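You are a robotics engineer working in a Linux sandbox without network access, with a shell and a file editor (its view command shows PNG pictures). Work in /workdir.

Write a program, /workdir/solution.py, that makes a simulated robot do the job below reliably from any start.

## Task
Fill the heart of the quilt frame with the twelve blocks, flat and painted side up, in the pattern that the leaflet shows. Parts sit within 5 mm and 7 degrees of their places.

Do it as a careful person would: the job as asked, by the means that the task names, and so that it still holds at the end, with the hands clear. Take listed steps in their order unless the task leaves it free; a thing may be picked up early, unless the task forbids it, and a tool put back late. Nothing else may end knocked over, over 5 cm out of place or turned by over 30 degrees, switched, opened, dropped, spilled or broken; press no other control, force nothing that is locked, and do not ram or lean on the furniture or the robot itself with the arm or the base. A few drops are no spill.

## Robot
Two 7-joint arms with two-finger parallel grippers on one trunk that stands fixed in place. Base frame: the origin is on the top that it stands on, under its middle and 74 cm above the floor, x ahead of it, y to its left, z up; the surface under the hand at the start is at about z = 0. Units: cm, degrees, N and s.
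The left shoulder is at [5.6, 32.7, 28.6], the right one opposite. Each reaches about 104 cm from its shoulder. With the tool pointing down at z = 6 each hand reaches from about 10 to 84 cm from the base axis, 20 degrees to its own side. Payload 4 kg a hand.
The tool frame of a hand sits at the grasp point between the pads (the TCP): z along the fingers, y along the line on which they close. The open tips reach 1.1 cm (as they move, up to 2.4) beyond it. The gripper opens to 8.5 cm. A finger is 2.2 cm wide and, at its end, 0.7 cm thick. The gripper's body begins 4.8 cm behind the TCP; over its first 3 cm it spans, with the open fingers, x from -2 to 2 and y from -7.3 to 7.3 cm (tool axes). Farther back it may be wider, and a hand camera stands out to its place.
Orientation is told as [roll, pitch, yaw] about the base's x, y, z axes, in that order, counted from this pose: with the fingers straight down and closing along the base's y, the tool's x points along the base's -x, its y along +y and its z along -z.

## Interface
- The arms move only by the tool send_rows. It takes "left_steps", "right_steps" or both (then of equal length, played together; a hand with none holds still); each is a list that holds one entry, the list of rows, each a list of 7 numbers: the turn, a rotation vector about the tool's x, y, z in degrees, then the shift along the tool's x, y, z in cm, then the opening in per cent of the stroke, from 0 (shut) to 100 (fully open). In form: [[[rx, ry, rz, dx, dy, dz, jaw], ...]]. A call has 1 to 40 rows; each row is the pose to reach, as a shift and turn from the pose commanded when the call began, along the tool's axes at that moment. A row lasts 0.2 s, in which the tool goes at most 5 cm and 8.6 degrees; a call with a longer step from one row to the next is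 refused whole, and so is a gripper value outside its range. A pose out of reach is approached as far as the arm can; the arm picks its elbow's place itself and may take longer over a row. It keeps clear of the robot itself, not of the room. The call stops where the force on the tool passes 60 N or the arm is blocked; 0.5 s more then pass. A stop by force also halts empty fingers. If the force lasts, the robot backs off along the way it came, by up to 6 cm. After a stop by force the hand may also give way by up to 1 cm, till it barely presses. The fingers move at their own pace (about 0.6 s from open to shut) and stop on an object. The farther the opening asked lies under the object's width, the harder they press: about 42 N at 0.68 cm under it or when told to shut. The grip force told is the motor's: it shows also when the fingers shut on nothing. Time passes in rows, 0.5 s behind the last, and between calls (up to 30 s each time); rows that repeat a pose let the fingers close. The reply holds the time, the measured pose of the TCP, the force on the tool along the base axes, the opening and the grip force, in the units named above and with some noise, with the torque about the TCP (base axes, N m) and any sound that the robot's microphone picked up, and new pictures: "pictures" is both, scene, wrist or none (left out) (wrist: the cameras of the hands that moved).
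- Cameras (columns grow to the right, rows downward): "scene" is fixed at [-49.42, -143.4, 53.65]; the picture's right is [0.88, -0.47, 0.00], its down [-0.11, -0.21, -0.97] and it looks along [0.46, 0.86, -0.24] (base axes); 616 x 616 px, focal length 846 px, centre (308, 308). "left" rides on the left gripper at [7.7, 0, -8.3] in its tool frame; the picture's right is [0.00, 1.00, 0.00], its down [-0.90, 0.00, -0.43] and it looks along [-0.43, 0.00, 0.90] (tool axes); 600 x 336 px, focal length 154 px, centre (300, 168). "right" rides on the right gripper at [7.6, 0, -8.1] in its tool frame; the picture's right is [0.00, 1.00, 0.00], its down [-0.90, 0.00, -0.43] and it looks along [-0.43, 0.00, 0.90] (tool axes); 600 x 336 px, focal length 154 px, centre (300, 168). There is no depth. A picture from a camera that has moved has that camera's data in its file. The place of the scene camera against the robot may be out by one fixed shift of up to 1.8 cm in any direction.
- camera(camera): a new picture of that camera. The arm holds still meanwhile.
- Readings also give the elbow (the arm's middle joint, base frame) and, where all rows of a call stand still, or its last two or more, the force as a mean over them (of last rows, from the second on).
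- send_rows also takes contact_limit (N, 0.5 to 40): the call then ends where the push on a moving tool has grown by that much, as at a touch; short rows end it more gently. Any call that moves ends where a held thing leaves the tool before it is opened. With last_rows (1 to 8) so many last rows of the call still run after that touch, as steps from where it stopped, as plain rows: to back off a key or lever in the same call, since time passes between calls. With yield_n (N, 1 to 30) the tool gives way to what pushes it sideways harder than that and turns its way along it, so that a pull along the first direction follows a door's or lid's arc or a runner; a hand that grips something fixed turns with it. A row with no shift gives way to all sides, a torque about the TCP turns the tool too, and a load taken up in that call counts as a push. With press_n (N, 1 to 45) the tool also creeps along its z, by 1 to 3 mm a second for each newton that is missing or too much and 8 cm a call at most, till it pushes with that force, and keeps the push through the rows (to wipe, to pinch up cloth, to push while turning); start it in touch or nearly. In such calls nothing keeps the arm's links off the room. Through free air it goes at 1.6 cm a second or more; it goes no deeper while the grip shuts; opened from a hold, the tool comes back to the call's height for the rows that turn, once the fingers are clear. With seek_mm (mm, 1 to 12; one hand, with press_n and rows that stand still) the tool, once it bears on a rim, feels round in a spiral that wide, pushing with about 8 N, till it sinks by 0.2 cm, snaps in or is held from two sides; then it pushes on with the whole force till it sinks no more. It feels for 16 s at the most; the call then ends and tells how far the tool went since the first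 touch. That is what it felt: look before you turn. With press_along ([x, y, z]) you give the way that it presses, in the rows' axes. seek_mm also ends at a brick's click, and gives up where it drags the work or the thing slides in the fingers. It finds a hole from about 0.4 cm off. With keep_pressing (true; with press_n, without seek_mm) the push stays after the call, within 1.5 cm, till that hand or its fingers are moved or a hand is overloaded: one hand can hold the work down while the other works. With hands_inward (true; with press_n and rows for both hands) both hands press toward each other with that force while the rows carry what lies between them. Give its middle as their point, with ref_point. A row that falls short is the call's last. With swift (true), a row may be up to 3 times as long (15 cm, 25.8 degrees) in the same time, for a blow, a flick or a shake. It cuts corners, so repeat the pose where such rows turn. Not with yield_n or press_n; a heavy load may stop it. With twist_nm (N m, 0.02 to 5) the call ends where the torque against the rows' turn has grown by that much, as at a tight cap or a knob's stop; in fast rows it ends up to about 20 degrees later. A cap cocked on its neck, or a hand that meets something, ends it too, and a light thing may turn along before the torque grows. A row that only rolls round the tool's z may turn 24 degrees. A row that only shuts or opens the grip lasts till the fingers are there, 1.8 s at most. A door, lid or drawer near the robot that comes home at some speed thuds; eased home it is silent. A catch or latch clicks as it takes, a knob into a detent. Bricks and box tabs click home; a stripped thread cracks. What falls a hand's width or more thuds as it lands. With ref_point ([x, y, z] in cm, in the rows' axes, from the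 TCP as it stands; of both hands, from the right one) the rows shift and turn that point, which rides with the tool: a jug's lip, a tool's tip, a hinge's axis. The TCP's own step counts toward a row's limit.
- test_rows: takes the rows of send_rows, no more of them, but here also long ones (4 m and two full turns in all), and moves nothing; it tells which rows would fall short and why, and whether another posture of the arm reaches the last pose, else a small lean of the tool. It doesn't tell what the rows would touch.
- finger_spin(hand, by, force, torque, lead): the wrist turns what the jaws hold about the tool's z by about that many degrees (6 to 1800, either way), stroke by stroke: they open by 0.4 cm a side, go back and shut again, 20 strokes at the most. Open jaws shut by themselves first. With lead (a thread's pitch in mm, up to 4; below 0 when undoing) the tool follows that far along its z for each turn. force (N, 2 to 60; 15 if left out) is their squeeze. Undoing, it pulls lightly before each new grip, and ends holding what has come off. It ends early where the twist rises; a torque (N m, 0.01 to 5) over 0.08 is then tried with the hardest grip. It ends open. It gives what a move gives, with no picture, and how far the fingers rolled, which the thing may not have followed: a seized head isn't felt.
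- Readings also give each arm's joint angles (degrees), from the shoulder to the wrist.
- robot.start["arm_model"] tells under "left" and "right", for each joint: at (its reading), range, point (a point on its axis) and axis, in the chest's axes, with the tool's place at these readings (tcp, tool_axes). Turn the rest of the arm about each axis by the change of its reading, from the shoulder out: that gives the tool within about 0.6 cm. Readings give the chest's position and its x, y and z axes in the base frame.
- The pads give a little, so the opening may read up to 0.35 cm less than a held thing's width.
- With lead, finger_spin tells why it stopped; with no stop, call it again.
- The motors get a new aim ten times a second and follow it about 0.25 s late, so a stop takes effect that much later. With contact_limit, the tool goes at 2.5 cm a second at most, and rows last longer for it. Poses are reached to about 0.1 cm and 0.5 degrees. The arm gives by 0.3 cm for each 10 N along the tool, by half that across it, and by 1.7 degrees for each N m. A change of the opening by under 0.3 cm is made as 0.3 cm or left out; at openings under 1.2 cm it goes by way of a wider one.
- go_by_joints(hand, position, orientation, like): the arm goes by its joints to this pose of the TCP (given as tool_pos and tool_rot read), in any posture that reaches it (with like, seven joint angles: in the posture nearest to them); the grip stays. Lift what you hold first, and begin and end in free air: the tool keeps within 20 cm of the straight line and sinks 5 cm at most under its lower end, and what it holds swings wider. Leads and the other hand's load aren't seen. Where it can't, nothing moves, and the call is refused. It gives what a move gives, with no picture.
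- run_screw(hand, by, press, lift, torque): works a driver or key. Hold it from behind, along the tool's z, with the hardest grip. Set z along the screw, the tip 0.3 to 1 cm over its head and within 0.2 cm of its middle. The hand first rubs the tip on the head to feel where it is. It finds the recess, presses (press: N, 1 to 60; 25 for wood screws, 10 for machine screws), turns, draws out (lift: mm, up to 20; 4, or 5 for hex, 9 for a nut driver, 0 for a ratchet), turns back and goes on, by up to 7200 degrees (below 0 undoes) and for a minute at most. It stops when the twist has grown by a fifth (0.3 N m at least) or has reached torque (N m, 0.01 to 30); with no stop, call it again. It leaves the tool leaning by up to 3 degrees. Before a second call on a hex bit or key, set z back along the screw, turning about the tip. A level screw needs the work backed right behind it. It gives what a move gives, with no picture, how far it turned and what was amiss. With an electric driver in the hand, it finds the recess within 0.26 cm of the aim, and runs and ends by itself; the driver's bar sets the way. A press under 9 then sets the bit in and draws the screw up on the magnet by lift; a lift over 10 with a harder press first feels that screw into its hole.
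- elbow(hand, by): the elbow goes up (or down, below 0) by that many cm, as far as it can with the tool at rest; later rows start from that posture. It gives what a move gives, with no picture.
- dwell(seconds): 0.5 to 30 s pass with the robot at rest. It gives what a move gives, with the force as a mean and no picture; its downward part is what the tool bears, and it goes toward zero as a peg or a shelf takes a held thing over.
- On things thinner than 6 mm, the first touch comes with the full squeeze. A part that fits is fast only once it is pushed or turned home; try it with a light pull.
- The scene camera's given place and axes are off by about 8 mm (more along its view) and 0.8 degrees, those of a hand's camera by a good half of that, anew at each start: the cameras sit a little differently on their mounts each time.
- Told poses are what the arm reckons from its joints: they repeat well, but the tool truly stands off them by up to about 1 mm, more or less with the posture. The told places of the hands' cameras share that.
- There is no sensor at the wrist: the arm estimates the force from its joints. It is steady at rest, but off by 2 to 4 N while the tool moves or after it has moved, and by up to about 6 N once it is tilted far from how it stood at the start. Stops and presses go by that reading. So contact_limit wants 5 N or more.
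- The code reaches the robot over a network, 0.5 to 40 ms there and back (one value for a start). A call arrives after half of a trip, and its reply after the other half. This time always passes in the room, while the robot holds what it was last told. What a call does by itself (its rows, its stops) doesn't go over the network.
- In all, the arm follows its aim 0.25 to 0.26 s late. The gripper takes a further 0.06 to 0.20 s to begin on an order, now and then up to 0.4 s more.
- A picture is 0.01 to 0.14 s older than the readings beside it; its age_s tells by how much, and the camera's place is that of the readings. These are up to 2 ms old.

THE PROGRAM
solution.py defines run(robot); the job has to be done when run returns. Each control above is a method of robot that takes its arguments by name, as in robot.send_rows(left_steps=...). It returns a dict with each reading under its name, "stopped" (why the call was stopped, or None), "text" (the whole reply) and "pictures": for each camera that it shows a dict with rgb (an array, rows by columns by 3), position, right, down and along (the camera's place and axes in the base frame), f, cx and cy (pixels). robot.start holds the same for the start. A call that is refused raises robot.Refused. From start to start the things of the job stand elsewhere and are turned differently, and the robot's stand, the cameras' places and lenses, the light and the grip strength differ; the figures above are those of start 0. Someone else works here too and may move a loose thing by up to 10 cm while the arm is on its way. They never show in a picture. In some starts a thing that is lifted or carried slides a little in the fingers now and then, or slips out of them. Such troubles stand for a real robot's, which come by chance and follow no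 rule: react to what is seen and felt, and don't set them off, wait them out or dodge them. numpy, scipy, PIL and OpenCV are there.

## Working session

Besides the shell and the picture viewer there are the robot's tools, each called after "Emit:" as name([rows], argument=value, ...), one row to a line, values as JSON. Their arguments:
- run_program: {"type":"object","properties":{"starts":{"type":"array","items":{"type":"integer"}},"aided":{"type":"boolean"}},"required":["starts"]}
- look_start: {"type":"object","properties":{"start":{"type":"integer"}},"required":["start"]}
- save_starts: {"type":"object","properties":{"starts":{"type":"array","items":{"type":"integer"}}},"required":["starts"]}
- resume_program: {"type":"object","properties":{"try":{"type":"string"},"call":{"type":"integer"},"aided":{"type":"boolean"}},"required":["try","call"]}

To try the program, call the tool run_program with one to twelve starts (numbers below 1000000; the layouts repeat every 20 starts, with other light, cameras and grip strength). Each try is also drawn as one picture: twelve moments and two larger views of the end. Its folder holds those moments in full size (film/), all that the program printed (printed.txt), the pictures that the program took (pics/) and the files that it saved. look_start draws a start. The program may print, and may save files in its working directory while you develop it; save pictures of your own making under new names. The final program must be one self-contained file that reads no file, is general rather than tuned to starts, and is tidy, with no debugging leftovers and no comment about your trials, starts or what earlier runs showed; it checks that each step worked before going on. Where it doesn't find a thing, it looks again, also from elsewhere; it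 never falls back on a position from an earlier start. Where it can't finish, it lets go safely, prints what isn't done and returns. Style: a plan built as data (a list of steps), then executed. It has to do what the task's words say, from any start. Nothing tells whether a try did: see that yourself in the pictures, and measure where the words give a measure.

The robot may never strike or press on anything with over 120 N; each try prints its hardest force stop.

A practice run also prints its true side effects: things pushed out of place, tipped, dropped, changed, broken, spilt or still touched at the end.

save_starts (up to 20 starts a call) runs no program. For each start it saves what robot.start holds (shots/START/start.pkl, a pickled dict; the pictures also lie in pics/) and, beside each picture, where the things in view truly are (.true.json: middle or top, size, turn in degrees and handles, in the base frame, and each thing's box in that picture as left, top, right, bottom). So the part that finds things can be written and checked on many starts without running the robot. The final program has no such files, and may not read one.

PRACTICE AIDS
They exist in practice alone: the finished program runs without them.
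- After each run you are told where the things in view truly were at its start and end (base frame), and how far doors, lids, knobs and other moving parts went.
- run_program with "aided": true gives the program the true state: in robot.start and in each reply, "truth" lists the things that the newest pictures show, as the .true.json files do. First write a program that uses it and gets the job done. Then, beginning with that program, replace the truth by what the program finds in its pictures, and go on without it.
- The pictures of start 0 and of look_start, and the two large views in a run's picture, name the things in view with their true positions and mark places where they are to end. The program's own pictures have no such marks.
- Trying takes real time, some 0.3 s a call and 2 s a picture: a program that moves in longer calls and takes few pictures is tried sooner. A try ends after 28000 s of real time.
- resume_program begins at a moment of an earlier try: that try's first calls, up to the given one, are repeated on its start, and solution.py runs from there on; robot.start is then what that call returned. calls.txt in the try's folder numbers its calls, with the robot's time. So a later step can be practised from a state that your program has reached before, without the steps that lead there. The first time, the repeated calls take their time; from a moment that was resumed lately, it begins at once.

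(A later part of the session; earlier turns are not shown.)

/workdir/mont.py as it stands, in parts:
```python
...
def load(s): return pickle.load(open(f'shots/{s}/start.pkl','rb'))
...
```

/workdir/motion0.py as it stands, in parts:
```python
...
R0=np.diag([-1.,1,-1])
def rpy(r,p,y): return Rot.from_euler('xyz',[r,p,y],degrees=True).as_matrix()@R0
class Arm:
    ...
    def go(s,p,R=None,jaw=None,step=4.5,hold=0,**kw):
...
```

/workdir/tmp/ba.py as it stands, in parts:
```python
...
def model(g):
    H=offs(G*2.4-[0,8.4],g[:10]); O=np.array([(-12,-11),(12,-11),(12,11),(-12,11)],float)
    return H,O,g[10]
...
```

View /workdir/tmp/a.png

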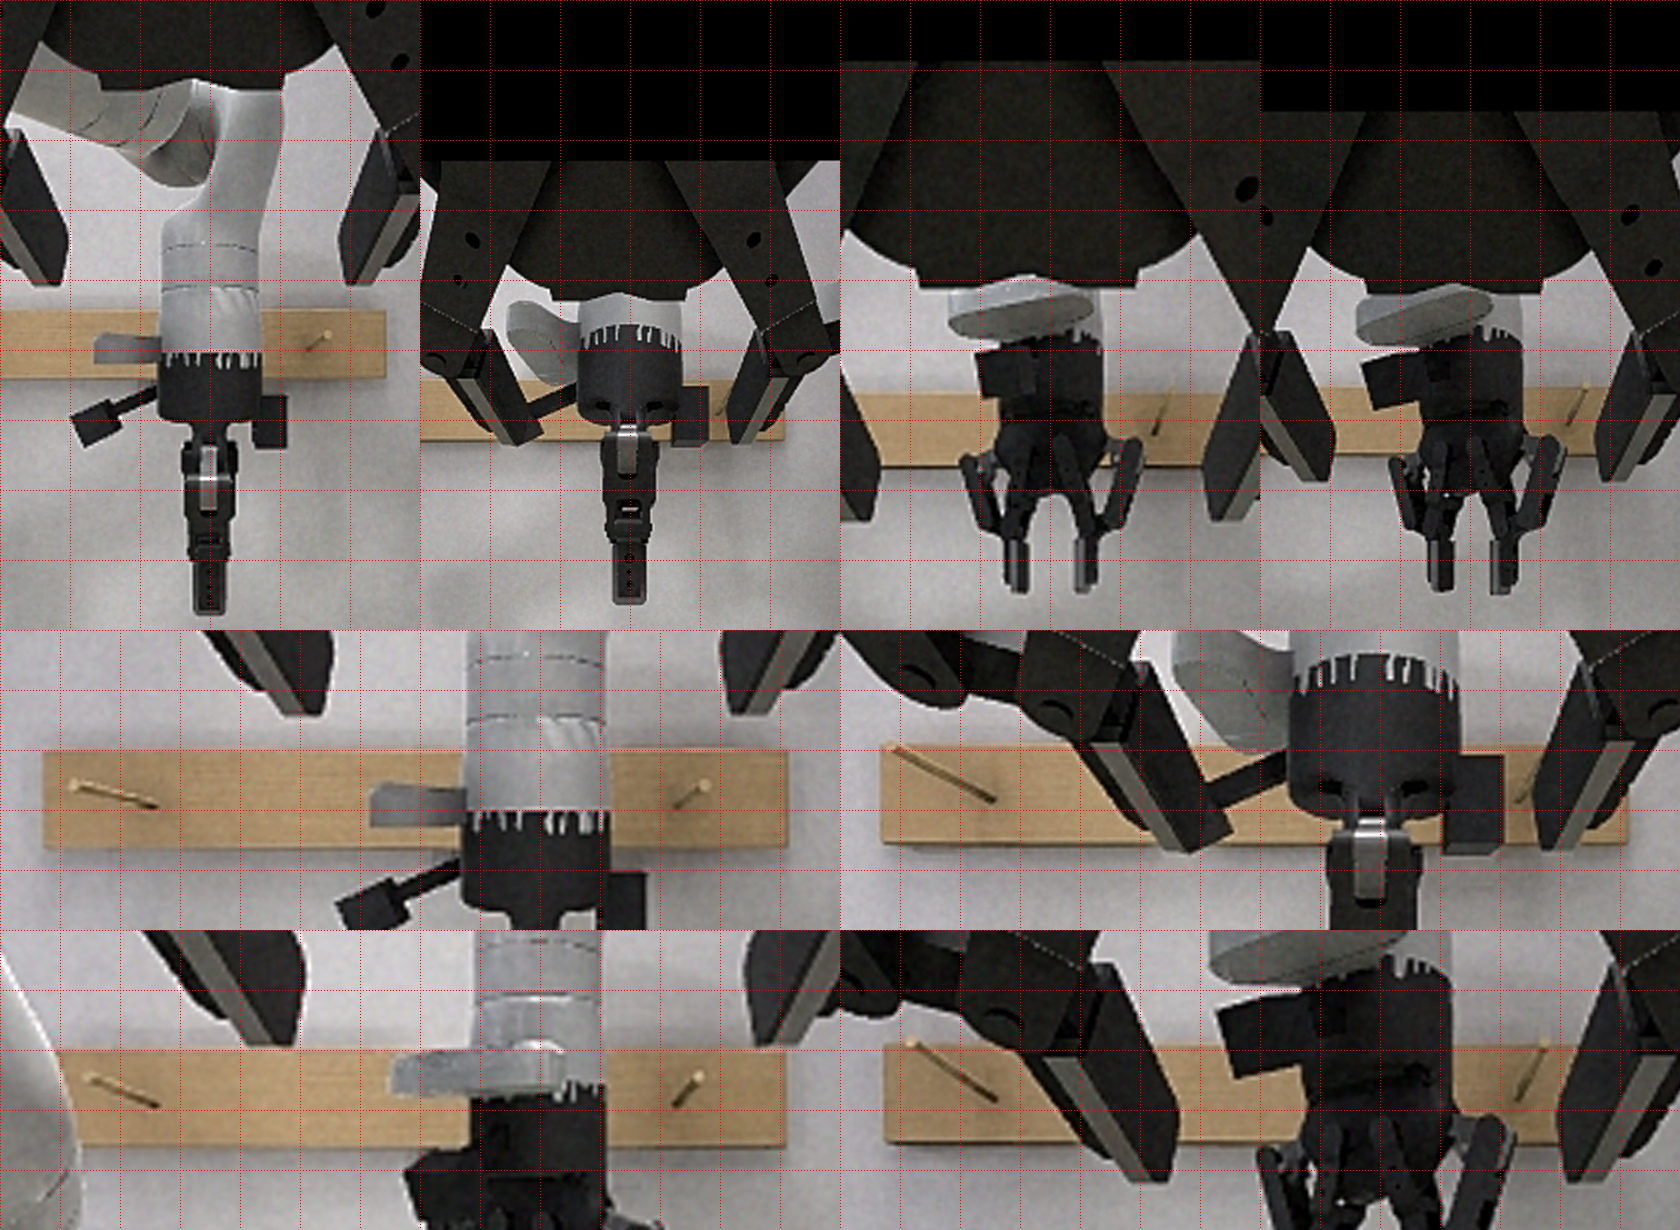

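```bash
cd /workdir; cat > tmp/room2.py <<'E'
import cv2,numpy as np,pickle,json
def proj(p,X):
    d=X-p['position']; z=d@p['along']; z=np.where(z>1,z,1e-6)
    return np.stack([p['cx']+p['f']*(d@p['right'])/z,p['cy']+p['f']*(d@p['down'])/z],-1)-.5
tiles=[];sc=[]
for s in range(20):
    d=pickle.load(open(f'shots/{s}/start.pkl','rb'))['pictures']
    x,y=np.meshgrid(np.arange(85,-15,-.4),np.arange(100,-60,-.4),indexing='ij'); X=np.stack([x,y,0*x],-1)
    ims=[]
    for c in ('left','right'):
        m=proj(d[c],X).astype(np.float32); ims.append(cv2.remap(d[c]['rgb'],m[...,0],m[...,1],cv2.INTER_LINEAR))
    def green(im):
        f=im.astype(float)+1; return (f[...,1]>1.03*f[...,0])&(f[...,1]>1.05*f[...,2])&(f[...,1]>45)
    g=green(ims[0]); col=g[(x[:,0]<60)&(x[:,0]>15)].mean(0); yw=y[0][np.argmax(col>.2)]
    G=g|green(ims[1]); row=G[:,(y[0]<yw-2)&(y[0]>yw-15)].mean(1); xw=x[:,0][np.argmax(row>.2)]
    th=[t for c in ('left','right','scene') for t in json.load(open(f'shots/{s}/pics/000_{c}.true.json'))['things']]
    print(s,round(xw,1),round(yw,1),'max block y',max(t['centre'][1] for t in th if 'block' in t['name']),[t['centre'] for t in th if t['name']=='leaflet'][:1])
    im=np.where((y>d['left']['position'][1]-18)[...,None],ims[0],ims[1]).copy(); cv2.putText(im,str(s),(5,25),0,.8,(255,255,0),2); tiles.append(im)
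    im=d['scene']['rgb'].copy()
    for a,b in (([-71.3,.5,45.5],[-71.3,-8.3,47]),([-28.1,.5,45.5],[-28.1,-8.3,47]),([-80.6,.5,42],[-18.7,.5,42])):
        q=proj(d['scene'],np.array([a,b])+[xw,yw,0]); cv2.line(im,tuple(q[0].astype(int)),tuple(q[1].astype(int)),(0,255,255),1)
    sc.append(im[:300,:400])
cv2.imwrite('tmp/a.png',np.vstack([np.hstack(tiles[i:i+4]) for i in range(0,20,4)])[:,:,::-1])
sc=[sc[i] for i in (1,2,3,4,5,7,9,10,13,14,17,19)]
cv2.imwrite('tmp/b.png',np.vstack([np.hstack(sc[i:i+4]) for i in range(0,12,4)])[:,:,::-1])
E
python3 tmp/room2.py
```

```text
0 85.0 100.0 max block y 45.0 [[63.2, 5.5, 13.3]]
1 75.4 48.8 max block y 38.9 [[62.9, 3.7, 13.3]]
2 68.6 44.0 max block y 42.1 [[61.6, 7.9, 13.3]]
3 73.8 49.6 max block y 42.7 [[61.7, 1.8, 13.3]]
4 73.4 49.2 max block y 44.2 [[63.2, 5.5, 13.3]]
5 69.0 73.6 max block y 65.4 [[56.6, 28.7, 13.3]]
6 74.2 48.4 max block y 42.6 [[63.2, 5.5, 13.3]]
7 74.2 10.4 max block y 79.3 []
8 85.0 100.0 max block y 51.6 [[61.2, 7.7, 13.3]]
9 73.8 49.2 max block y 39.9 [[61.2, 8.3, 13.3]]
10 62.6 53.2 max block y 49.9 [[44.3, 6.5, 13.3]]
11 73.8 48.8 max block y 42.0 [[63.0, 5.7, 13.3]]
12 74.6 49.6 max block y 47.1 [[61.3, 1.9, 13.3]]
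13 73.4 49.2 max block y 42.5 [[61.7, 7.7, 13.3]]
14 75.0 79.2 max block y 72.1 []
15 85.0 100.0 max block y 53.9 [[62.5, 16.5, 13.3]]
16 74.2 49.2 max block y 41.1 [[61.9, 6.9, 13.3]]
17 68.6 61.6 max block y 59.1 [[58.2, 20.5, 13.3]]
18 74.2 48.8 max block y 42.7 [[61.6, 4.1, 13.3]]
19 69.0 54.4 max block y 48.4 [[58.2, 10.5, 13.3]]
```

View /workdir/tmp/a.png

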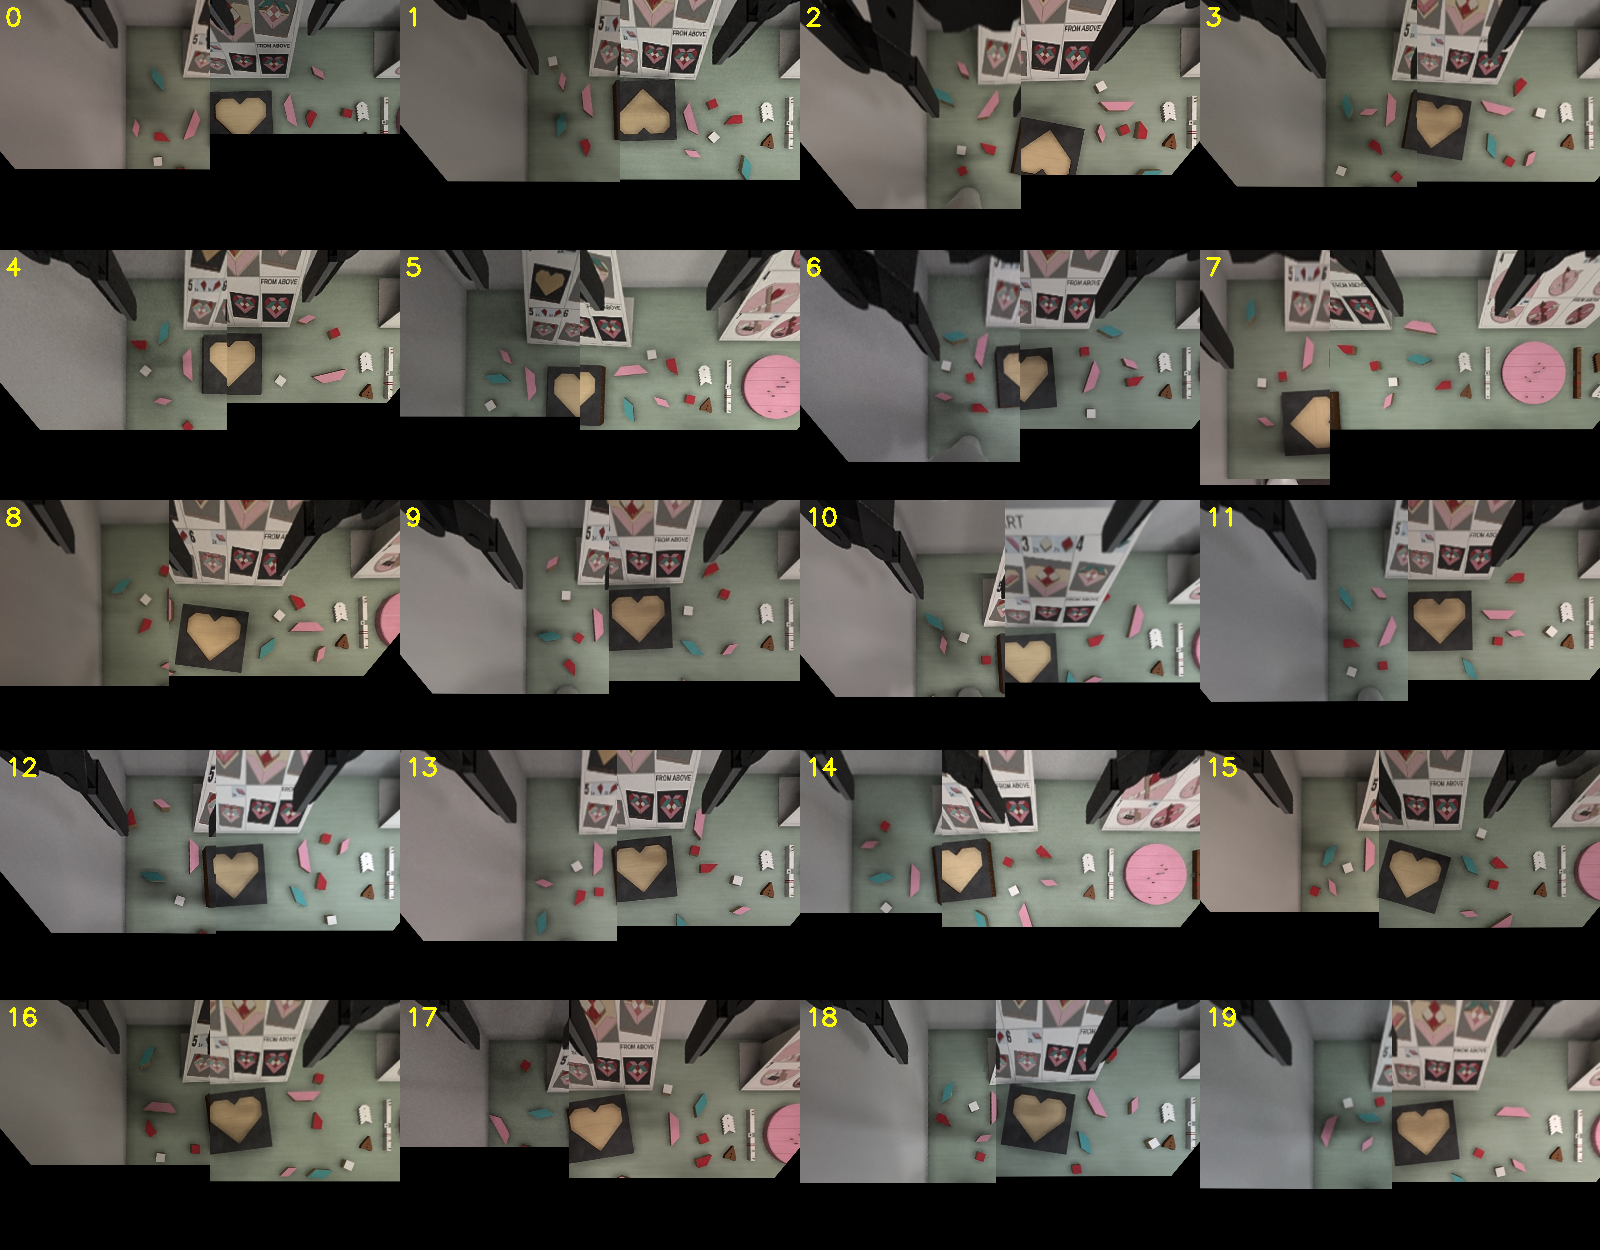

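View /workdir/tmp/b.png

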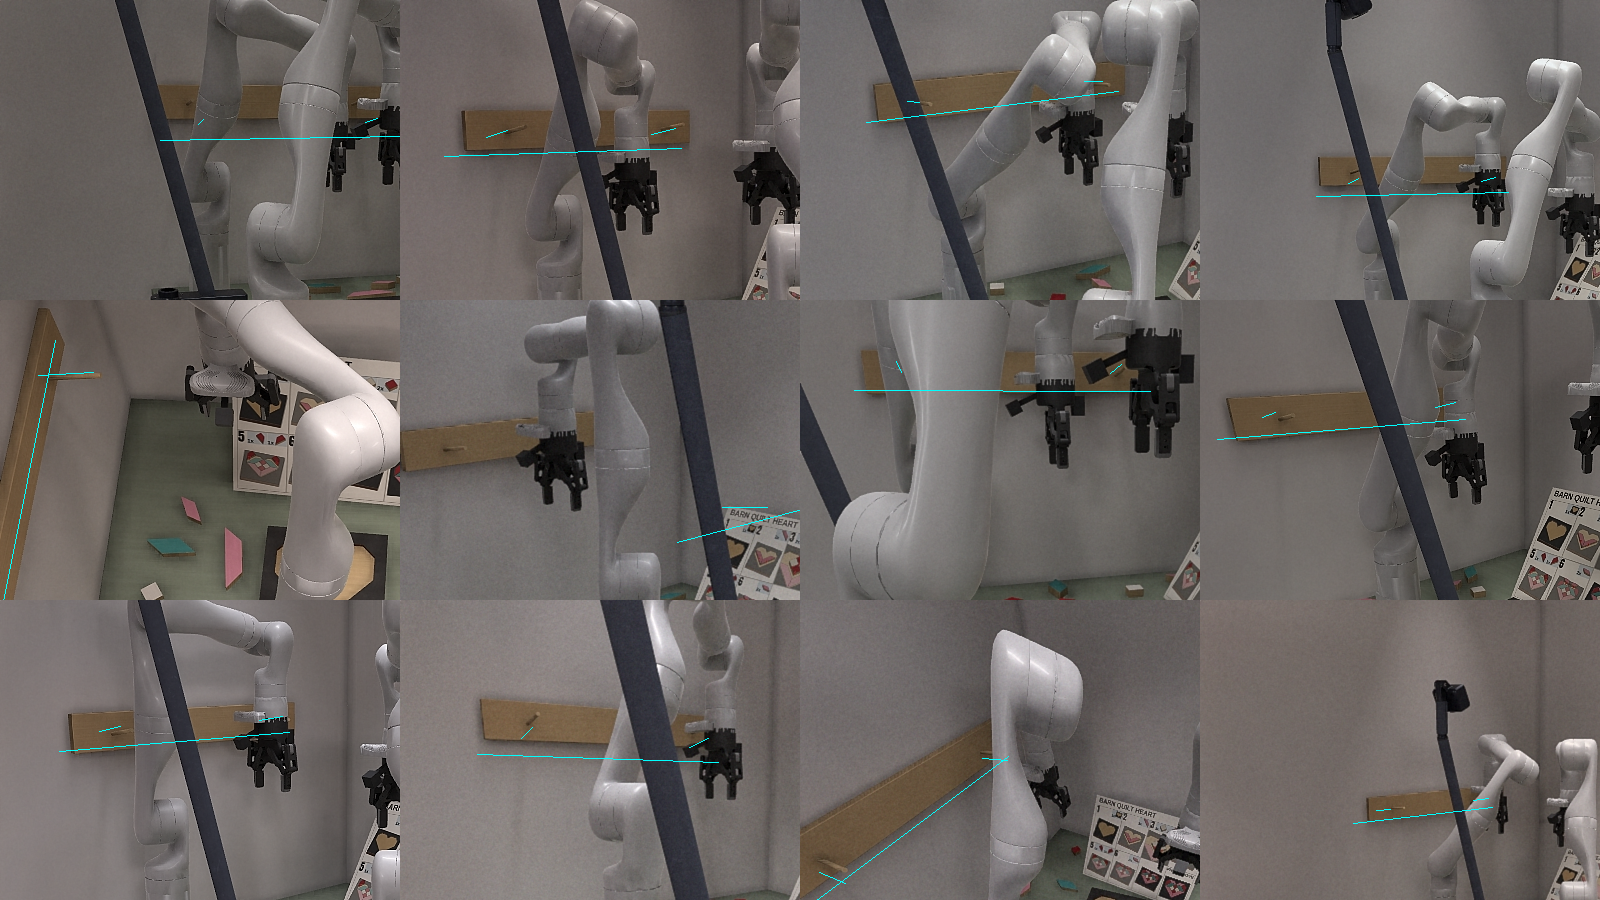

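```bash
mkdir -p /workdir/src; cd /workdir; cat > src/kin.py <<'E'
import numpy as np
from scipy.spatial.transform import Rotation
DOWN = np.diag([-1.0, 1.0, -1.0])
def turn(axis, degrees):
    return Rotation.from_euler(axis, degrees, degrees=True).as_matrix()
def unit(v):
    return v / np.linalg.norm(v, axis=-1, keepdims=True)
class Chain:
    def __init__(self, model, chest):
        self.at = np.array(model["at"], float)
        self.low, self.high = np.array(model["range"], float).T
        self.points = np.array(model["point"]) + chest
        self.axes = unit(np.array(model["axis"], float))
        self.tcp = np.array(model["tcp"]) + chest
        self.tool = Rotation.from_matrix(np.array(model["tool_axes"]).T).as_matrix()
        self.cross = np.array([np.cross(np.eye(3), a) for a in self.axes])
        self.sign = np.sign(self.axes[0, 2])
        self.shoulder = np.array([*self.points[0, :2], self.points[1, 2]])
        self.upper = np.linalg.norm(self.points[3] - self.points[1])
        self.fore = np.linalg.norm(self.points[5] - self.points[3])
        self.hand = np.linalg.norm(self.tcp - self.points[5])

    def forward(self, q):
        angle = np.radians(np.atleast_2d(q) - self.at)[:, :, None, None]
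        steps = np.eye(3) + np.sin(angle) * self.cross + (1 - np.cos(angle)) * (self.cross @ self.cross)
        rot = np.tile(np.eye(3), (len(angle), 1, 1))
        shift = np.zeros((len(angle), 3))
        points, axes = [], []
        for i in range(7):
            points.append(rot @ self.points[i] + shift)
            axes.append(rot @ self.axes[i])
            rot = rot @ steps[:, i]
            shift = points[-1] - rot @ self.points[i]
        return rot @ self.tcp + shift, rot @ self.tool, np.stack(points, 1), np.stack(axes, 1)

    def inverse(self, pos, rot, swivel):
        pos, rot = np.reshape(pos, (-1, 3)), np.reshape(rot, (-1, 3, 3))
        wrist = pos - self.hand * rot[:, :, 2] - self.shoulder
        span = np.linalg.norm(wrist, axis=1)
        cosine = (span ** 2 - self.upper ** 2 - self.fore ** 2) / (2 * self.upper * self.fore)
        bend = np.arccos(np.clip(cosine, -0.95, 0.99))
        lean = np.arccos(wrist[:, 2] / span) - np.arctan2(self.fore * np.sin(bend), self.upper + self.fore * np.cos(bend))
        bearing = np.arctan2(wrist[:, 1], wrist[:, 0])
        yaw = np.arctan2(-rot[:, 0, 1], rot[:, 1, 1])
        zero = np.zeros(len(pos))
        q = np.degrees(np.stack([self.sign * bearing, lean, zero, bend, zero, np.pi - lean - bend,
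                                 self.sign * (np.pi + yaw - bearing)], 1))
        free = [0, 1, 3, 4, 5, 6]
        for i in range(16):
            q[:, 2] = swivel * min(1.0, i / 6)
            tcp, tool, points, axes = self.forward(q)
            miss = np.c_[pos - tcp, 15 * np.cross(tool, rot, axis=1).sum(2)]
            jac = np.concatenate([np.cross(axes, tcp[:, None] - points), 30 * axes], 2)[:, free]
            step = np.linalg.solve(jac @ jac.transpose(0, 2, 1) + 0.05 * np.eye(6), jac @ miss[:, :, None])
            q[:, free] += np.clip(np.degrees(step[:, :, 0]), -25, 25)
        return (q + 180) % 360 - 180, np.linalg.norm(miss, axis=1) < 0.05
E
cat src/kin.py motion0.py > solution.py; cat >> solution.py <<'E'
def run(robot):
    log=[]
    st=robot.start
    K={s:Chain(st['arm_model'][s],np.array(st['chest position'])) for s in ('left','right')}
    A=Arm(robot,'right'); B=Arm(robot,'left'); T=[0]
    def gq(a,q,p=None,R=None):
        if p is None: p,R,_,_=K[a.side].forward(q); p,R=p[0],R[0]
        q0=np.array(robot.dwell(seconds=.5)[a.side+'_joint angles']); t0=robot.dwell(seconds=.5)['time']
        try: r=robot.go_by_joints(hand=a.side,position=[float(v) for v in p],orientation=[float(v) for v in Rot.from_matrix(R@R0).as_euler('xyz',degrees=True)],like=[float(v) for v in q])
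        except robot.Refused as e: print('refused',e); return
        a.p,a.R=np.array(p,float),R
        print('GJ',a.side,'dq',np.round(q-q0),'dt %.1f'%(r['time']-t0),'err',np.round(r[a.side+'_joint angles']-q,1),np.round(r[a.side+'_tool_pos']-a.p,2),r[a.side+'_tool_rot'],r['stopped'],r['text'].split('\n')[-1][:100])
    def gp(a,p,R,sw=0):
        q,ok=K[a.side].inverse(np.array(p,float),R,sw); assert ok[0]; gq(a,q[0],p,R)
    B.go([35,25,36])
    gp(B,[35,25,36],rpy(0,0,-60))
    gp(B,[25,15,20],rpy(0,0,-90))
    B.go([22,40,8],rpy(0,0,-90),jaw=0)
    gp(B,[30,40,8],rpy(0,0,-90),0)
    gp(B,[35,30,10],rpy(0,0,-120),-30)
    gq(B,np.array([0,-15,0,70,0,70,0.]))
    gp(A,[39.5,-38.6,10],rpy(0,0,79-180))
    for i,(pitch,d) in enumerate(((0,.6),(0,.4),(20,.6),(-20,.6))):
        R=rpy(0,pitch,79-180); s,c=np.sin(np.radians(pitch)),np.cos(np.radians(pitch))
        tip=np.array([39.5,-38.6,1.8-d+1.1*abs(s)]); p=tip-2.35*R[:,2]
        log.append(A.go(p+[0,0,5],R,jaw=54,hold=2,pictures='wrist'))
        A.go(p,step=1,contact_limit=8)
        log.append(A.go(p,jaw=27,hold=4,pictures='wrist'))
        log.append(A.go(p+[0,0,5],step=2,hold=1,pictures='wrist'))
        gp(A,[30,-5,12],rpy(0,pitch,-170))
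        log.append(robot.camera(camera='right'))
        gp(A,p+[0,0,5],R)
        log.append(A.go(p+[0,0,d+.1],step=1,hold=2,pictures='wrist'))
        log.append(A.go(p+[0,0,d+.1],jaw=46,hold=4,pictures='wrist'))
    A.go(p+[0,0,10])
    gp(A,[36,3,12],rpy(0,0,-90))
    A.go([36,3,5.4],jaw=0,hold=3)
    r=A.go([36,12,5.4],step=.25,contact_limit=12); r=robot.dwell(seconds=1); print(r['right_wrist_force'])
    A.go(A.p+[0,-1,8])
    pickle.dump(log,open('log.pkl','wb'))
E
```

```text
(no output)
```

Emit:
run_program(starts=[0])

```text
start 0: the program ran to its end; ended at 171 s after 80 calls; force stops 1, the hardest at 63 N; side effects: pressed on peg rail with the arm or base; picture: runs/005_start0/film.png
truly, at the start (base frame, cm): quilt frame middle [36.8, 2.9, 1.8], turned -88.0 degrees; pink long wedge block middle [40.2, -15.9, 0.9], turned 13.0 degrees; pink long wedge block middle [34.0, 22.7, 0.9], turned 159.0 degrees; teal wide slant block middle [52.4, 36.6, 0.9], turned 41.0 degrees; teal wide slant block middle [26.5, -18.8, 0.9], turned -70.0 degrees; red short wedge block middle [37.1, -23.8, 0.9], turned -27.0 degrees; red short wedge block middle [29.7, 34.6, 0.9], turned -95.0 degrees; pink slim slant block middle [55.4, -27.1, 0.9], turned -117.0 degrees; pink slim slant block middle [33.0, 45.0, 0.9], turned 167.0 degrees; red square block middle [15.7, 27.3, 0.9], turned 93.0 degrees; white square block middle [17.5, -33.8, 0.9], turned -64.0 degrees; white square block middle [20.0, 36.5, 0.9], turned -176.0 degrees; red square block middle [39.5, -38.6, 0.9], turned 79.0 degrees; leaflet middle [63.2, 5.5, 13.3], turned -90.0 degrees
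truly, at the end (base frame, cm): quilt frame middle [36.6, 3.4, 1.8], turned -87.0 degrees; pink long wedge block middle [40.2, -15.9, 0.9], turned 13.0 degrees; pink long wedge block middle [34.0, 22.7, 0.9], turned 159.0 degrees; teal wide slant block middle [52.4, 36.6, 0.9], turned 41.0 degrees; teal wide slant block middle [26.5, -18.8, 0.9], turned -70.0 degrees; red short wedge block middle [37.1, -23.8, 0.9], turned -27.0 degrees; red short wedge block middle [29.7, 34.6, 0.9], turned -95.0 degrees; pink slim slant block middle [55.4, -27.1, 0.9], turned -117.0 degrees; pink slim slant block middle [33.0, 45.0, 0.9], turned 167.0 degrees; red square block middle [15.7, 27.3, 0.9], turned 93.0 degrees; white square block middle [17.5, -33.8, 0.9], turned -64.0 degrees; white square block middle [20.0, 36.5, 0.9], turned -176.0 degrees; red square block middle [39.5, -38.4, 0.9], turned 82.0 degrees; leaflet middle [63.2, 5.5, 13.3], turned -90.0 degrees
32 37.7 [-30.8, 35.3, -3.3, 123.9, -34.6, 31.4, 138.3] None t 126.8
right [ 39.35 -39.39   4.48] -> [39.33, -39.34, 4.49] [0.1, 20.0, -101.1] [-1.7, 1.5, 0.7] 3.88 0.0 [-30.8, 35.3, -3.3, 123.9, -34.6, 31.4, 138.3] None t 128.6
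right [ 39.65 -37.81   8.78] -> [39.65, -37.81, 8.79] [0.0, -19.9, -101.2] [-1.7, -1.0, 0.2] 4.6 0.0 [36.7, 33.4, 39.1, 122.2, -1.7, 35.3, 78.4] None t 130.7
right [ 39.65 -37.81   3.78] -> [39.64, -37.81, 3.75] [0.0, -19.9, -101.2] [-1.0, -1.0, 0.9] 4.6 0.0 [32.8, 40.3, 34.0, 123.8, -4.6, 26.8, 78.5] None t 133.2
right [ 39.65 -37.81   3.78] -> [39.63, -37.81, 3.76] [0.0, -19.9, -101.2] [-0.9, -0.7, 1.0] 3.32 38.3 [32.8, 40.3, 34.0, 123.8, -4.6, 26.8, 78.5] None t 135.2
right [ 39.65 -37.81   8.78] -> [39.63, -37.81, 8.81] [0.0, -19.9, -101.2] [-1.4, -1.4, -0.5] 3.32 37.5 [36.0, 33.1, 37.9, 122.1, -0.4, 35.4, 77.1] None t 136.5
GJ right dq [   5.    1.  -38.  -21.  -11.   27. -101.] dt 5.8 err [-0.3  0.2 -0.5 -0.1  0.4 -0.1 -0.2] [ 0.02 -0.02 -0.04] [0.1, -20.0, -169.8] None stops so far: 5, the hardest at 63 N
GJ right dq [-32.  -5.   0.  20.  41. -22.  70.] dt 4.2 err [-0.8 -0.2 -1.   0.3  0.8 -0.  -1. ] [-0.06 -0.02  0.05] [0.3, -19.9, -101.2] None stops so far: 5, the hardest at 63 N
right [ 39.65 -37.81   4.48] -> [39.63, -37.81, 4.47] [0.2, -19.9, -101.2] [-1.6, -1.8, 1.0] 3.32 38.2 [9.9, 35.5, 1.6, 122.9, 34.2, 33.0, 39.6] None t 152.5
right [ 39.65 -37.81   4.48] -> [39.64, -37.81, 4.47] [0.3, -19.9, -101.2] [-1.6, -1.8, 1.2] 3.88 0.1 [9.9, 35.5, 1.6, 122.9, 34.2, 33.0, 39.6] None t 154.2
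right [ 39.65 -37.81  13.78] -> [39.61, -37.86, 13.84] [0.2, -19.9, -101.1] [-1.7, -0.4, 0.9] 3.88 0.1 [5.8, 22.8, -3.7, 118.3, 27.1, 49.2, 50.0] None t 155.3
GJ right dq [ 44.  10.   4. -20. -27.  -1. -10.] dt 2.6 err [-1.4  0.2 -2.2 -0.1  1.6  0.  -1.4] [ 0.01  0.04 -0.05] [0.0, 0.0, -89.9] None stops so far: 5, the hardest at 63 N
right [36.   3.   5.4] -> [35.97, 2.94, 5.4] [0.0, 0.0, -89.9] [-1.3, 0.3, 1.4] 0.0 33.2 [48.5, 40.1, -2.2, 101.0, 2.3, 39.0, 38.0] None t 161.4
right [36.  12.   5.4] -> [36.17, 10.03, 5.39] [0.2, -0.6, -90.2] [0.9, 0.2, -0.9] 0.0 33.2 [54.8, 45.5, -0.6, 88.2, 1.3, 46.6, 33.7] stopped in row 32 (right hand): the force on the tool changed by as much as was asked; the commanded pose now lies on the row's line, as far along as the tool got t 168.3
[2.2, -0.6, -1.1]
right [36.17  9.03 13.39] -> [36.01, 8.95, 13.4] [0.0, 0.2, -90.2] [-0.3, 0.6, -0.7] 0.0 33.8 [53.1, 37.4, -1.8, 86.9, 1.2, 55.6, 34.5] None t 170.8
```

```bash
cd /workdir; sed -e 's/\] \[[^]]*,[^]]*,[^]]*,[^]]*,[^]]*\] / ] /' runs/005_start0/printed.txt | cut -c1-210
```

```text
left [35. 25. 36.] -> [34.95, 24.97, 35.97] [0.3, -0.3, -0.1] [0.5, 0.8, -0.5] 8.52 0.1 [-103.4, -42.6, -58.4, 97.3, -36.7, 104.5, -137.5] None t 1.1
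GJ left dq [119.  41.  59.   1.  37. -21.   2.] dt 5.4 err [-32.8 -10.9 -16.5  -0.3 -10.1   5.8  -0.4] [-3.92  2.28  5.18] [-1.3, -8.1, -43.2] stopped (left hand): the arm was blocked (upper arm on something ou
GJ left dq [ 61.  15.  17.  29.  10. -38.   3.] dt 2.2 err [-56.4 -14.2 -14.3 -27.2  -9.5  36.   -2.4] [ 6.24 11.82 20.28] [-1.2, -8.1, -45.2] stopped (left hand): the arm was blocked (upper arm on something ou
left [22. 40.  8.] -> [17.12, 37.5, 28.7] [-1.2, -8.1, -45.0] [0.3, 0.4, 0.2] 0.0 30.5 [-20.2, -28.2, 11.2, 129.6, -2.9, 77.2, -104.1] None t 14.7
GJ left dq [  4.  47. -11.  10.   3. -56.  31.] dt 2.9 err [ -1.6 -31.7   7.5  -7.1  -1.6  37.7 -21.3] [-6.7   0.08 14.89] [0.7, -3.1, -58.9] stopped (left hand): the arm was blocked (upper arm on something out
GJ left dq [  0.  35. -38.  -2.  23. -27.   6.] dt 2.0 err [  0.1 -33.4  37.2   1.9 -22.5  26.3  -5.4] [-11.31  10.31  12.52] [0.4, -2.5, -60.5] stopped (left hand): the arm was blocked (upper arm on something 
GJ left dq [ 18.  -4.  -7. -63.   1.  12.  94.] dt 2.7 err [-12.9   0.8   9.   49.1  -6.4  -5.6 -60.3] [-14.86   6.8  -38.39] [13.1, -2.2, -95.9] stopped (left hand): the force on the tool passed its limit at 6
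GJ right dq [-19. -12.  32.  55. -18. -48. -52.] dt 3.3 err [-0.9  0.2 -1.1 -0.2  0.6  0.3 -0.6] [0.   0.03 0.01] [-0.2, 0.1, -100.9] None stops so far: 5, the hardest at 63 N
right [ 39.5  -38.6    8.55] -> [39.49, -38.57, 8.52] [-0.2, 0.1, -100.9] [-1.7, 0.3, 1.0] 4.6 0.0 [-10.6, 25.6, -1.1, 124.0, 0.8, 30.7, 88.0] None t 34.8
right [ 39.5  -38.6    3.55] -> [39.52, -38.58, 3.52] [-0.2, 0.1, -100.9] [-0.9, 0.1, 0.3] 4.6 0.1 [-10.6, 33.0, -1.0, 126.2, 1.4, 21.1, 87.5] None t 37.3
right [ 39.5  -38.6    3.55] -> [39.52, -38.58, 3.53] [-0.2, 0.1, -100.9] [-1.1, 0.2, 0.7] 3.32 36.3 [-10.6, 33.0, -1.1, 126.2, 1.4, 21.1, 87.5] None t 39.2
right [ 39.5  -38.6    8.55] -> [39.46, -38.65, 8.56] [-0.1, 0.1, -101.0] [-0.5, -0.1, -0.1] 3.32 36.6 [-11.2, 25.4, -1.9, 124.1, 1.5, 30.6, 87.4] None t 40.5
GJ right dq [  60.   -2.    2.   -7.   -1.    9. -127.] dt 7.1 err [ 1.  -0.1  1.3  0.3 -0.7 -0.5  0.9] [ 0.03 -0.02 -0.01] [-0.1, 0.3, -169.9] None stops so far: 5, the hardest at 63 N
GJ right dq [-60.   2.  -1.   7.   1.  -9. 127.] dt 7.1 err [-1.1  0.1 -1.7 -0.1  1.9 -0.1 -2.2] [ 0.   -0.04 -0.02] [0.0, -0.3, -101.1] None stops so far: 5, the hardest at 63 N
right [ 39.5  -38.6    4.25] -> [39.47, -38.62, 4.18] [0.0, -0.3, -101.1] [-0.8, 0.8, 0.8] 3.32 36.4 [-10.5, 31.9, -1.4, 126.2, 2.7, 22.0, 85.7] None t 60.6
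right [ 39.5  -38.6    4.25] -> [39.47, -38.62, 4.22] [0.1, 0.0, -101.1] [-0.5, 0.1, 0.4] 3.88 0.1 [-11.1, 31.8, -1.8, 126.2, 2.5, 21.9, 86.1] None t 62.3
right [ 39.5  -38.6    8.75] -> [39.48, -38.57, 8.74] [0.1, 0.0, -101.1] [-0.4, -1.0, -0.7] 4.6 0.1 [-11.9, 25.2, -2.8, 124.1, 2.3, 30.7, 86.2] None t 63.5
right [ 39.5  -38.6    3.75] -> [39.52, -38.61, 3.69] [0.0, 0.0, -101.1] [-0.8, 0.0, 0.5] 4.6 0.0 [-11.4, 32.7, -2.2, 126.3, 3.3, 21.0, 85.3] None t 66.0
right [ 39.5  -38.6    3.75] -> [39.53, -38.62, 3.71] [0.1, 0.0, -101.1] [-0.6, -0.1, 1.0] 3.32 37.8 [-11.4, 32.7, -2.3, 126.3, 3.3, 21.0, 85.3] None t 67.7
right [ 39.5  -38.6    8.75] -> [39.49, -38.63, 8.79] [0.0, 0.0, -101.2] [-0.2, 0.2, -0.1] 3.32 37.8 [-11.1, 25.1, -1.7, 124.0, 1.4, 30.9, 87.1] None t 69.0
GJ right dq [  60.   -2.    2.   -7.   -1.    9. -126.] dt 7.1 err [ 0.3  0.2  0.1 -0.2  0.2  0.2 -0.4] [-0.04  0.04  0.  ] [0.2, 0.0, -170.2] None stops so far: 5, the hardest at 63 N
GJ right dq [-59.   1.  -0.   7.  -0.  -9. 128.] dt 7.1 err [-1.   0.  -1.6 -0.   1.9  0.  -2.4] [0.01 0.   0.01] [0.0, -0.3, -101.3] None stops so far: 5, the hardest at 63 N
right [ 39.5  -38.6    4.25] -> [39.46, -38.61, 4.2] [0.0, -0.3, -101.3] [0.0, 0.4, 0.5] 3.32 37.5 [-10.5, 31.9, -1.4, 126.2, 2.6, 21.9, 85.6] None t 89.1
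right [ 39.5  -38.6    4.25] -> [39.46, -38.61, 4.2] [0.0, -0.3, -100.8] [0.3, 0.2, 0.4] 3.88 0.2 [-10.6, 31.9, -1.5, 126.2, 2.8, 21.9, 85.9] None t 90.8
right [ 39.35 -39.39   8.78] -> [39.38, -39.41, 8.77] [-0.1, 20.2, -101.1] [-0.8, 0.9, -1.4] 4.6 0.1 [-46.0, 31.7, -23.9, 121.4, -12.7, 34.9, 114.6] None t 92.4
right [ 39.35 -39.39   3.78] -> [39.33, -39.36, 3.77] [-0.2, 20.2, -101.0] [0.0, 1.8, 0.0] 4.6 0.0 [-45.1, 39.3, -23.1, 123.2, -11.5, 25.9, 115.8] None t 94.9
right [ 39.35 -39.39   3.78] -> [39.33, -39.36, 3.77] [-0.2, 20.2, -101.0] [-0.1, 1.9, 0.2] 3.32 37.1 [-45.1, 39.3, -23.1, 123.2, -11.5, 25.9, 115.8] None t 96.6
right [ 39.35 -39.39   8.78] -> [39.35, -39.39, 8.78] [0.0, 20.1, -101.0] [-1.3, 0.1, -1.3] 3.32 37.2 [-46.5, 31.8, -24.6, 121.5, -12.1, 34.6, 114.0] None t 97.9
GJ right dq [ 109.  -13.   25.    9.   55.  -11. -205.] dt 11.0 err [ 1.   0.1  1.1  0.  -0.5 -0.2  0.3] [ 0.02  0.02 -0.01] [0.0, 20.1, -170.1] None stops so far: 5, the hardest at 63 N
GJ right dq [-92.  10.  -1.  -9. -74.  16. 224.] dt 11.9 err [-1.2 -0.  -1.7  0.2  0.8 -0.7 -1.1] [-0.01  0.04  0.01] [0.1, 20.0, -101.1] None stops so far: 5, the hardest at 63 N
right [ 39.35 -39.39   4.48] -> [39.33, -39.34, 4.49] [0.1, 20.0, -101.1] [-1.7, 1.5, 0.6] 3.32 37.7 [-30.8, 35.3, -3.3, 123.9, -34.6, 31.4, 138.3] None t 126.8
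right [ 39.35 -39.39   4.48] -> [39.33, -39.34, 4.49] [0.1, 20.0, -101.1] [-1.7, 1.5, 0.7] 3.88 0.0 [-30.8, 35.3, -3.3, 123.9, -34.6, 31.4, 138.3] None t 128.6
right [ 39.65 -37.81   8.78] -> [39.65, -37.81, 8.79] [0.0, -19.9, -101.2] [-1.7, -1.0, 0.2] 4.6 0.0 [36.7, 33.4, 39.1, 122.2, -1.7, 35.3, 78.4] None t 130.7
right [ 39.65 -37.81   3.78] -> [39.64, -37.81, 3.75] [0.0, -19.9, -101.2] [-1.0, -1.0, 0.9] 4.6 0.0 [32.8, 40.3, 34.0, 123.8, -4.6, 26.8, 78.5] None t 133.2
right [ 39.65 -37.81   3.78] -> [39.63, -37.81, 3.76] [0.0, -19.9, -101.2] [-0.9, -0.7, 1.0] 3.32 38.3 [32.8, 40.3, 34.0, 123.8, -4.6, 26.8, 78.5] None t 135.2
right [ 39.65 -37.81   8.78] -> [39.63, -37.81, 8.81] [0.0, -19.9, -101.2] [-1.4, -1.4, -0.5] 3.32 37.5 [36.0, 33.1, 37.9, 122.1, -0.4, 35.4, 77.1] None t 136.5
GJ right dq [   5.    1.  -38.  -21.  -11.   27. -101.] dt 5.8 err [-0.3  0.2 -0.5 -0.1  0.4 -0.1 -0.2] [ 0.02 -0.02 -0.04] [0.1, -20.0, -169.8] None stops so far: 5, the hardest at 63 N
GJ right dq [-32.  -5.   0.  20.  41. -22.  70.] dt 4.2 err [-0.8 -0.2 -1.   0.3  0.8 -0.  -1. ] [-0.06 -0.02  0.05] [0.3, -19.9, -101.2] None stops so far: 5, the hardest at 63 N
right [ 39.65 -37.81   4.48] -> [39.63, -37.81, 4.47] [0.2, -19.9, -101.2] [-1.6, -1.8, 1.0] 3.32 38.2 [9.9, 35.5, 1.6, 122.9, 34.2, 33.0, 39.6] None t 152.5
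right [ 39.65 -37.81   4.48] -> [39.64, -37.81, 4.47] [0.3, -19.9, -101.2] [-1.6, -1.8, 1.2] 3.88 0.1 [9.9, 35.5, 1.6, 122.9, 34.2, 33.0, 39.6] None t 154.2
right [ 39.65 -37.81  13.78] -> [39.61, -37.86, 13.84] [0.2, -19.9, -101.1] [-1.7, -0.4, 0.9] 3.88 0.1 [5.8, 22.8, -3.7, 118.3, 27.1, 49.2, 50.0] None t 155.3
GJ right dq [ 44.  10.   4. -20. -27.  -1. -10.] dt 2.6 err [-1.4  0.2 -2.2 -0.1  1.6  0.  -1.4] [ 0.01  0.04 -0.05] [0.0, 0.0, -89.9] None stops so far: 5, the hardest at 63 N
right [36.   3.   5.4] -> [35.97, 2.94, 5.4] [0.0, 0.0, -89.9] [-1.3, 0.3, 1.4] 0.0 33.2 [48.5, 40.1, -2.2, 101.0, 2.3, 39.0, 38.0] None t 161.4
right [36.  12.   5.4] -> [36.17, 10.03, 5.39] [0.2, -0.6, -90.2] [0.9, 0.2, -0.9] 0.0 33.2 [54.8, 45.5, -0.6, 88.2, 1.3, 46.6, 33.7] stopped in row 32 (right hand): the force on the tool changed by as much as 
[2.2, -0.6, -1.1]
right [36.17  9.03 13.39] -> [36.01, 8.95, 13.4] [0.0, 0.2, -90.2] [-0.3, 0.6, -0.7] 0.0 33.8 [53.1, 37.4, -1.8, 86.9, 1.2, 55.6, 34.5] None t 170.8
```

```bash
cd /workdir; ls runs/005_start0/film; python3 -c "
import cv2,numpy as np,pickle,glob
log=pickle.load(open('runs/005_start0/log.pkl','rb'))
ims=[list(r['pictures'].values())[0]['rgb'][:,:,::-1] for r in log]
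a=[cv2.resize(ims[i][110:260,200:400],None,fx=2,fy=2) for i in (0,1,3,5,12,13,15,17,18,19,21,23)]
top=np.vstack([np.hstack(a[i:i+4]) for i in range(0,12,4)])
f=sorted(glob.glob('runs/005_start0/film/*'))
b=np.hstack([cv2.resize(cv2.imread(f[i])[0:300,0:400],(800,600)) for i in (1,3)])
cv2.imwrite('tmp/a.png',cv2.convertScaleAbs(np.vstack([top,b]),alpha=1.4))
"
```

```text
00_0s.png
01_15s.png
02_28s.png
03_39s.png
04_59s.png
05_71s.png
06_87s.png
07_98s.png
08_125s.png
09_144s.png
10_161s.png
11_171s.png
```

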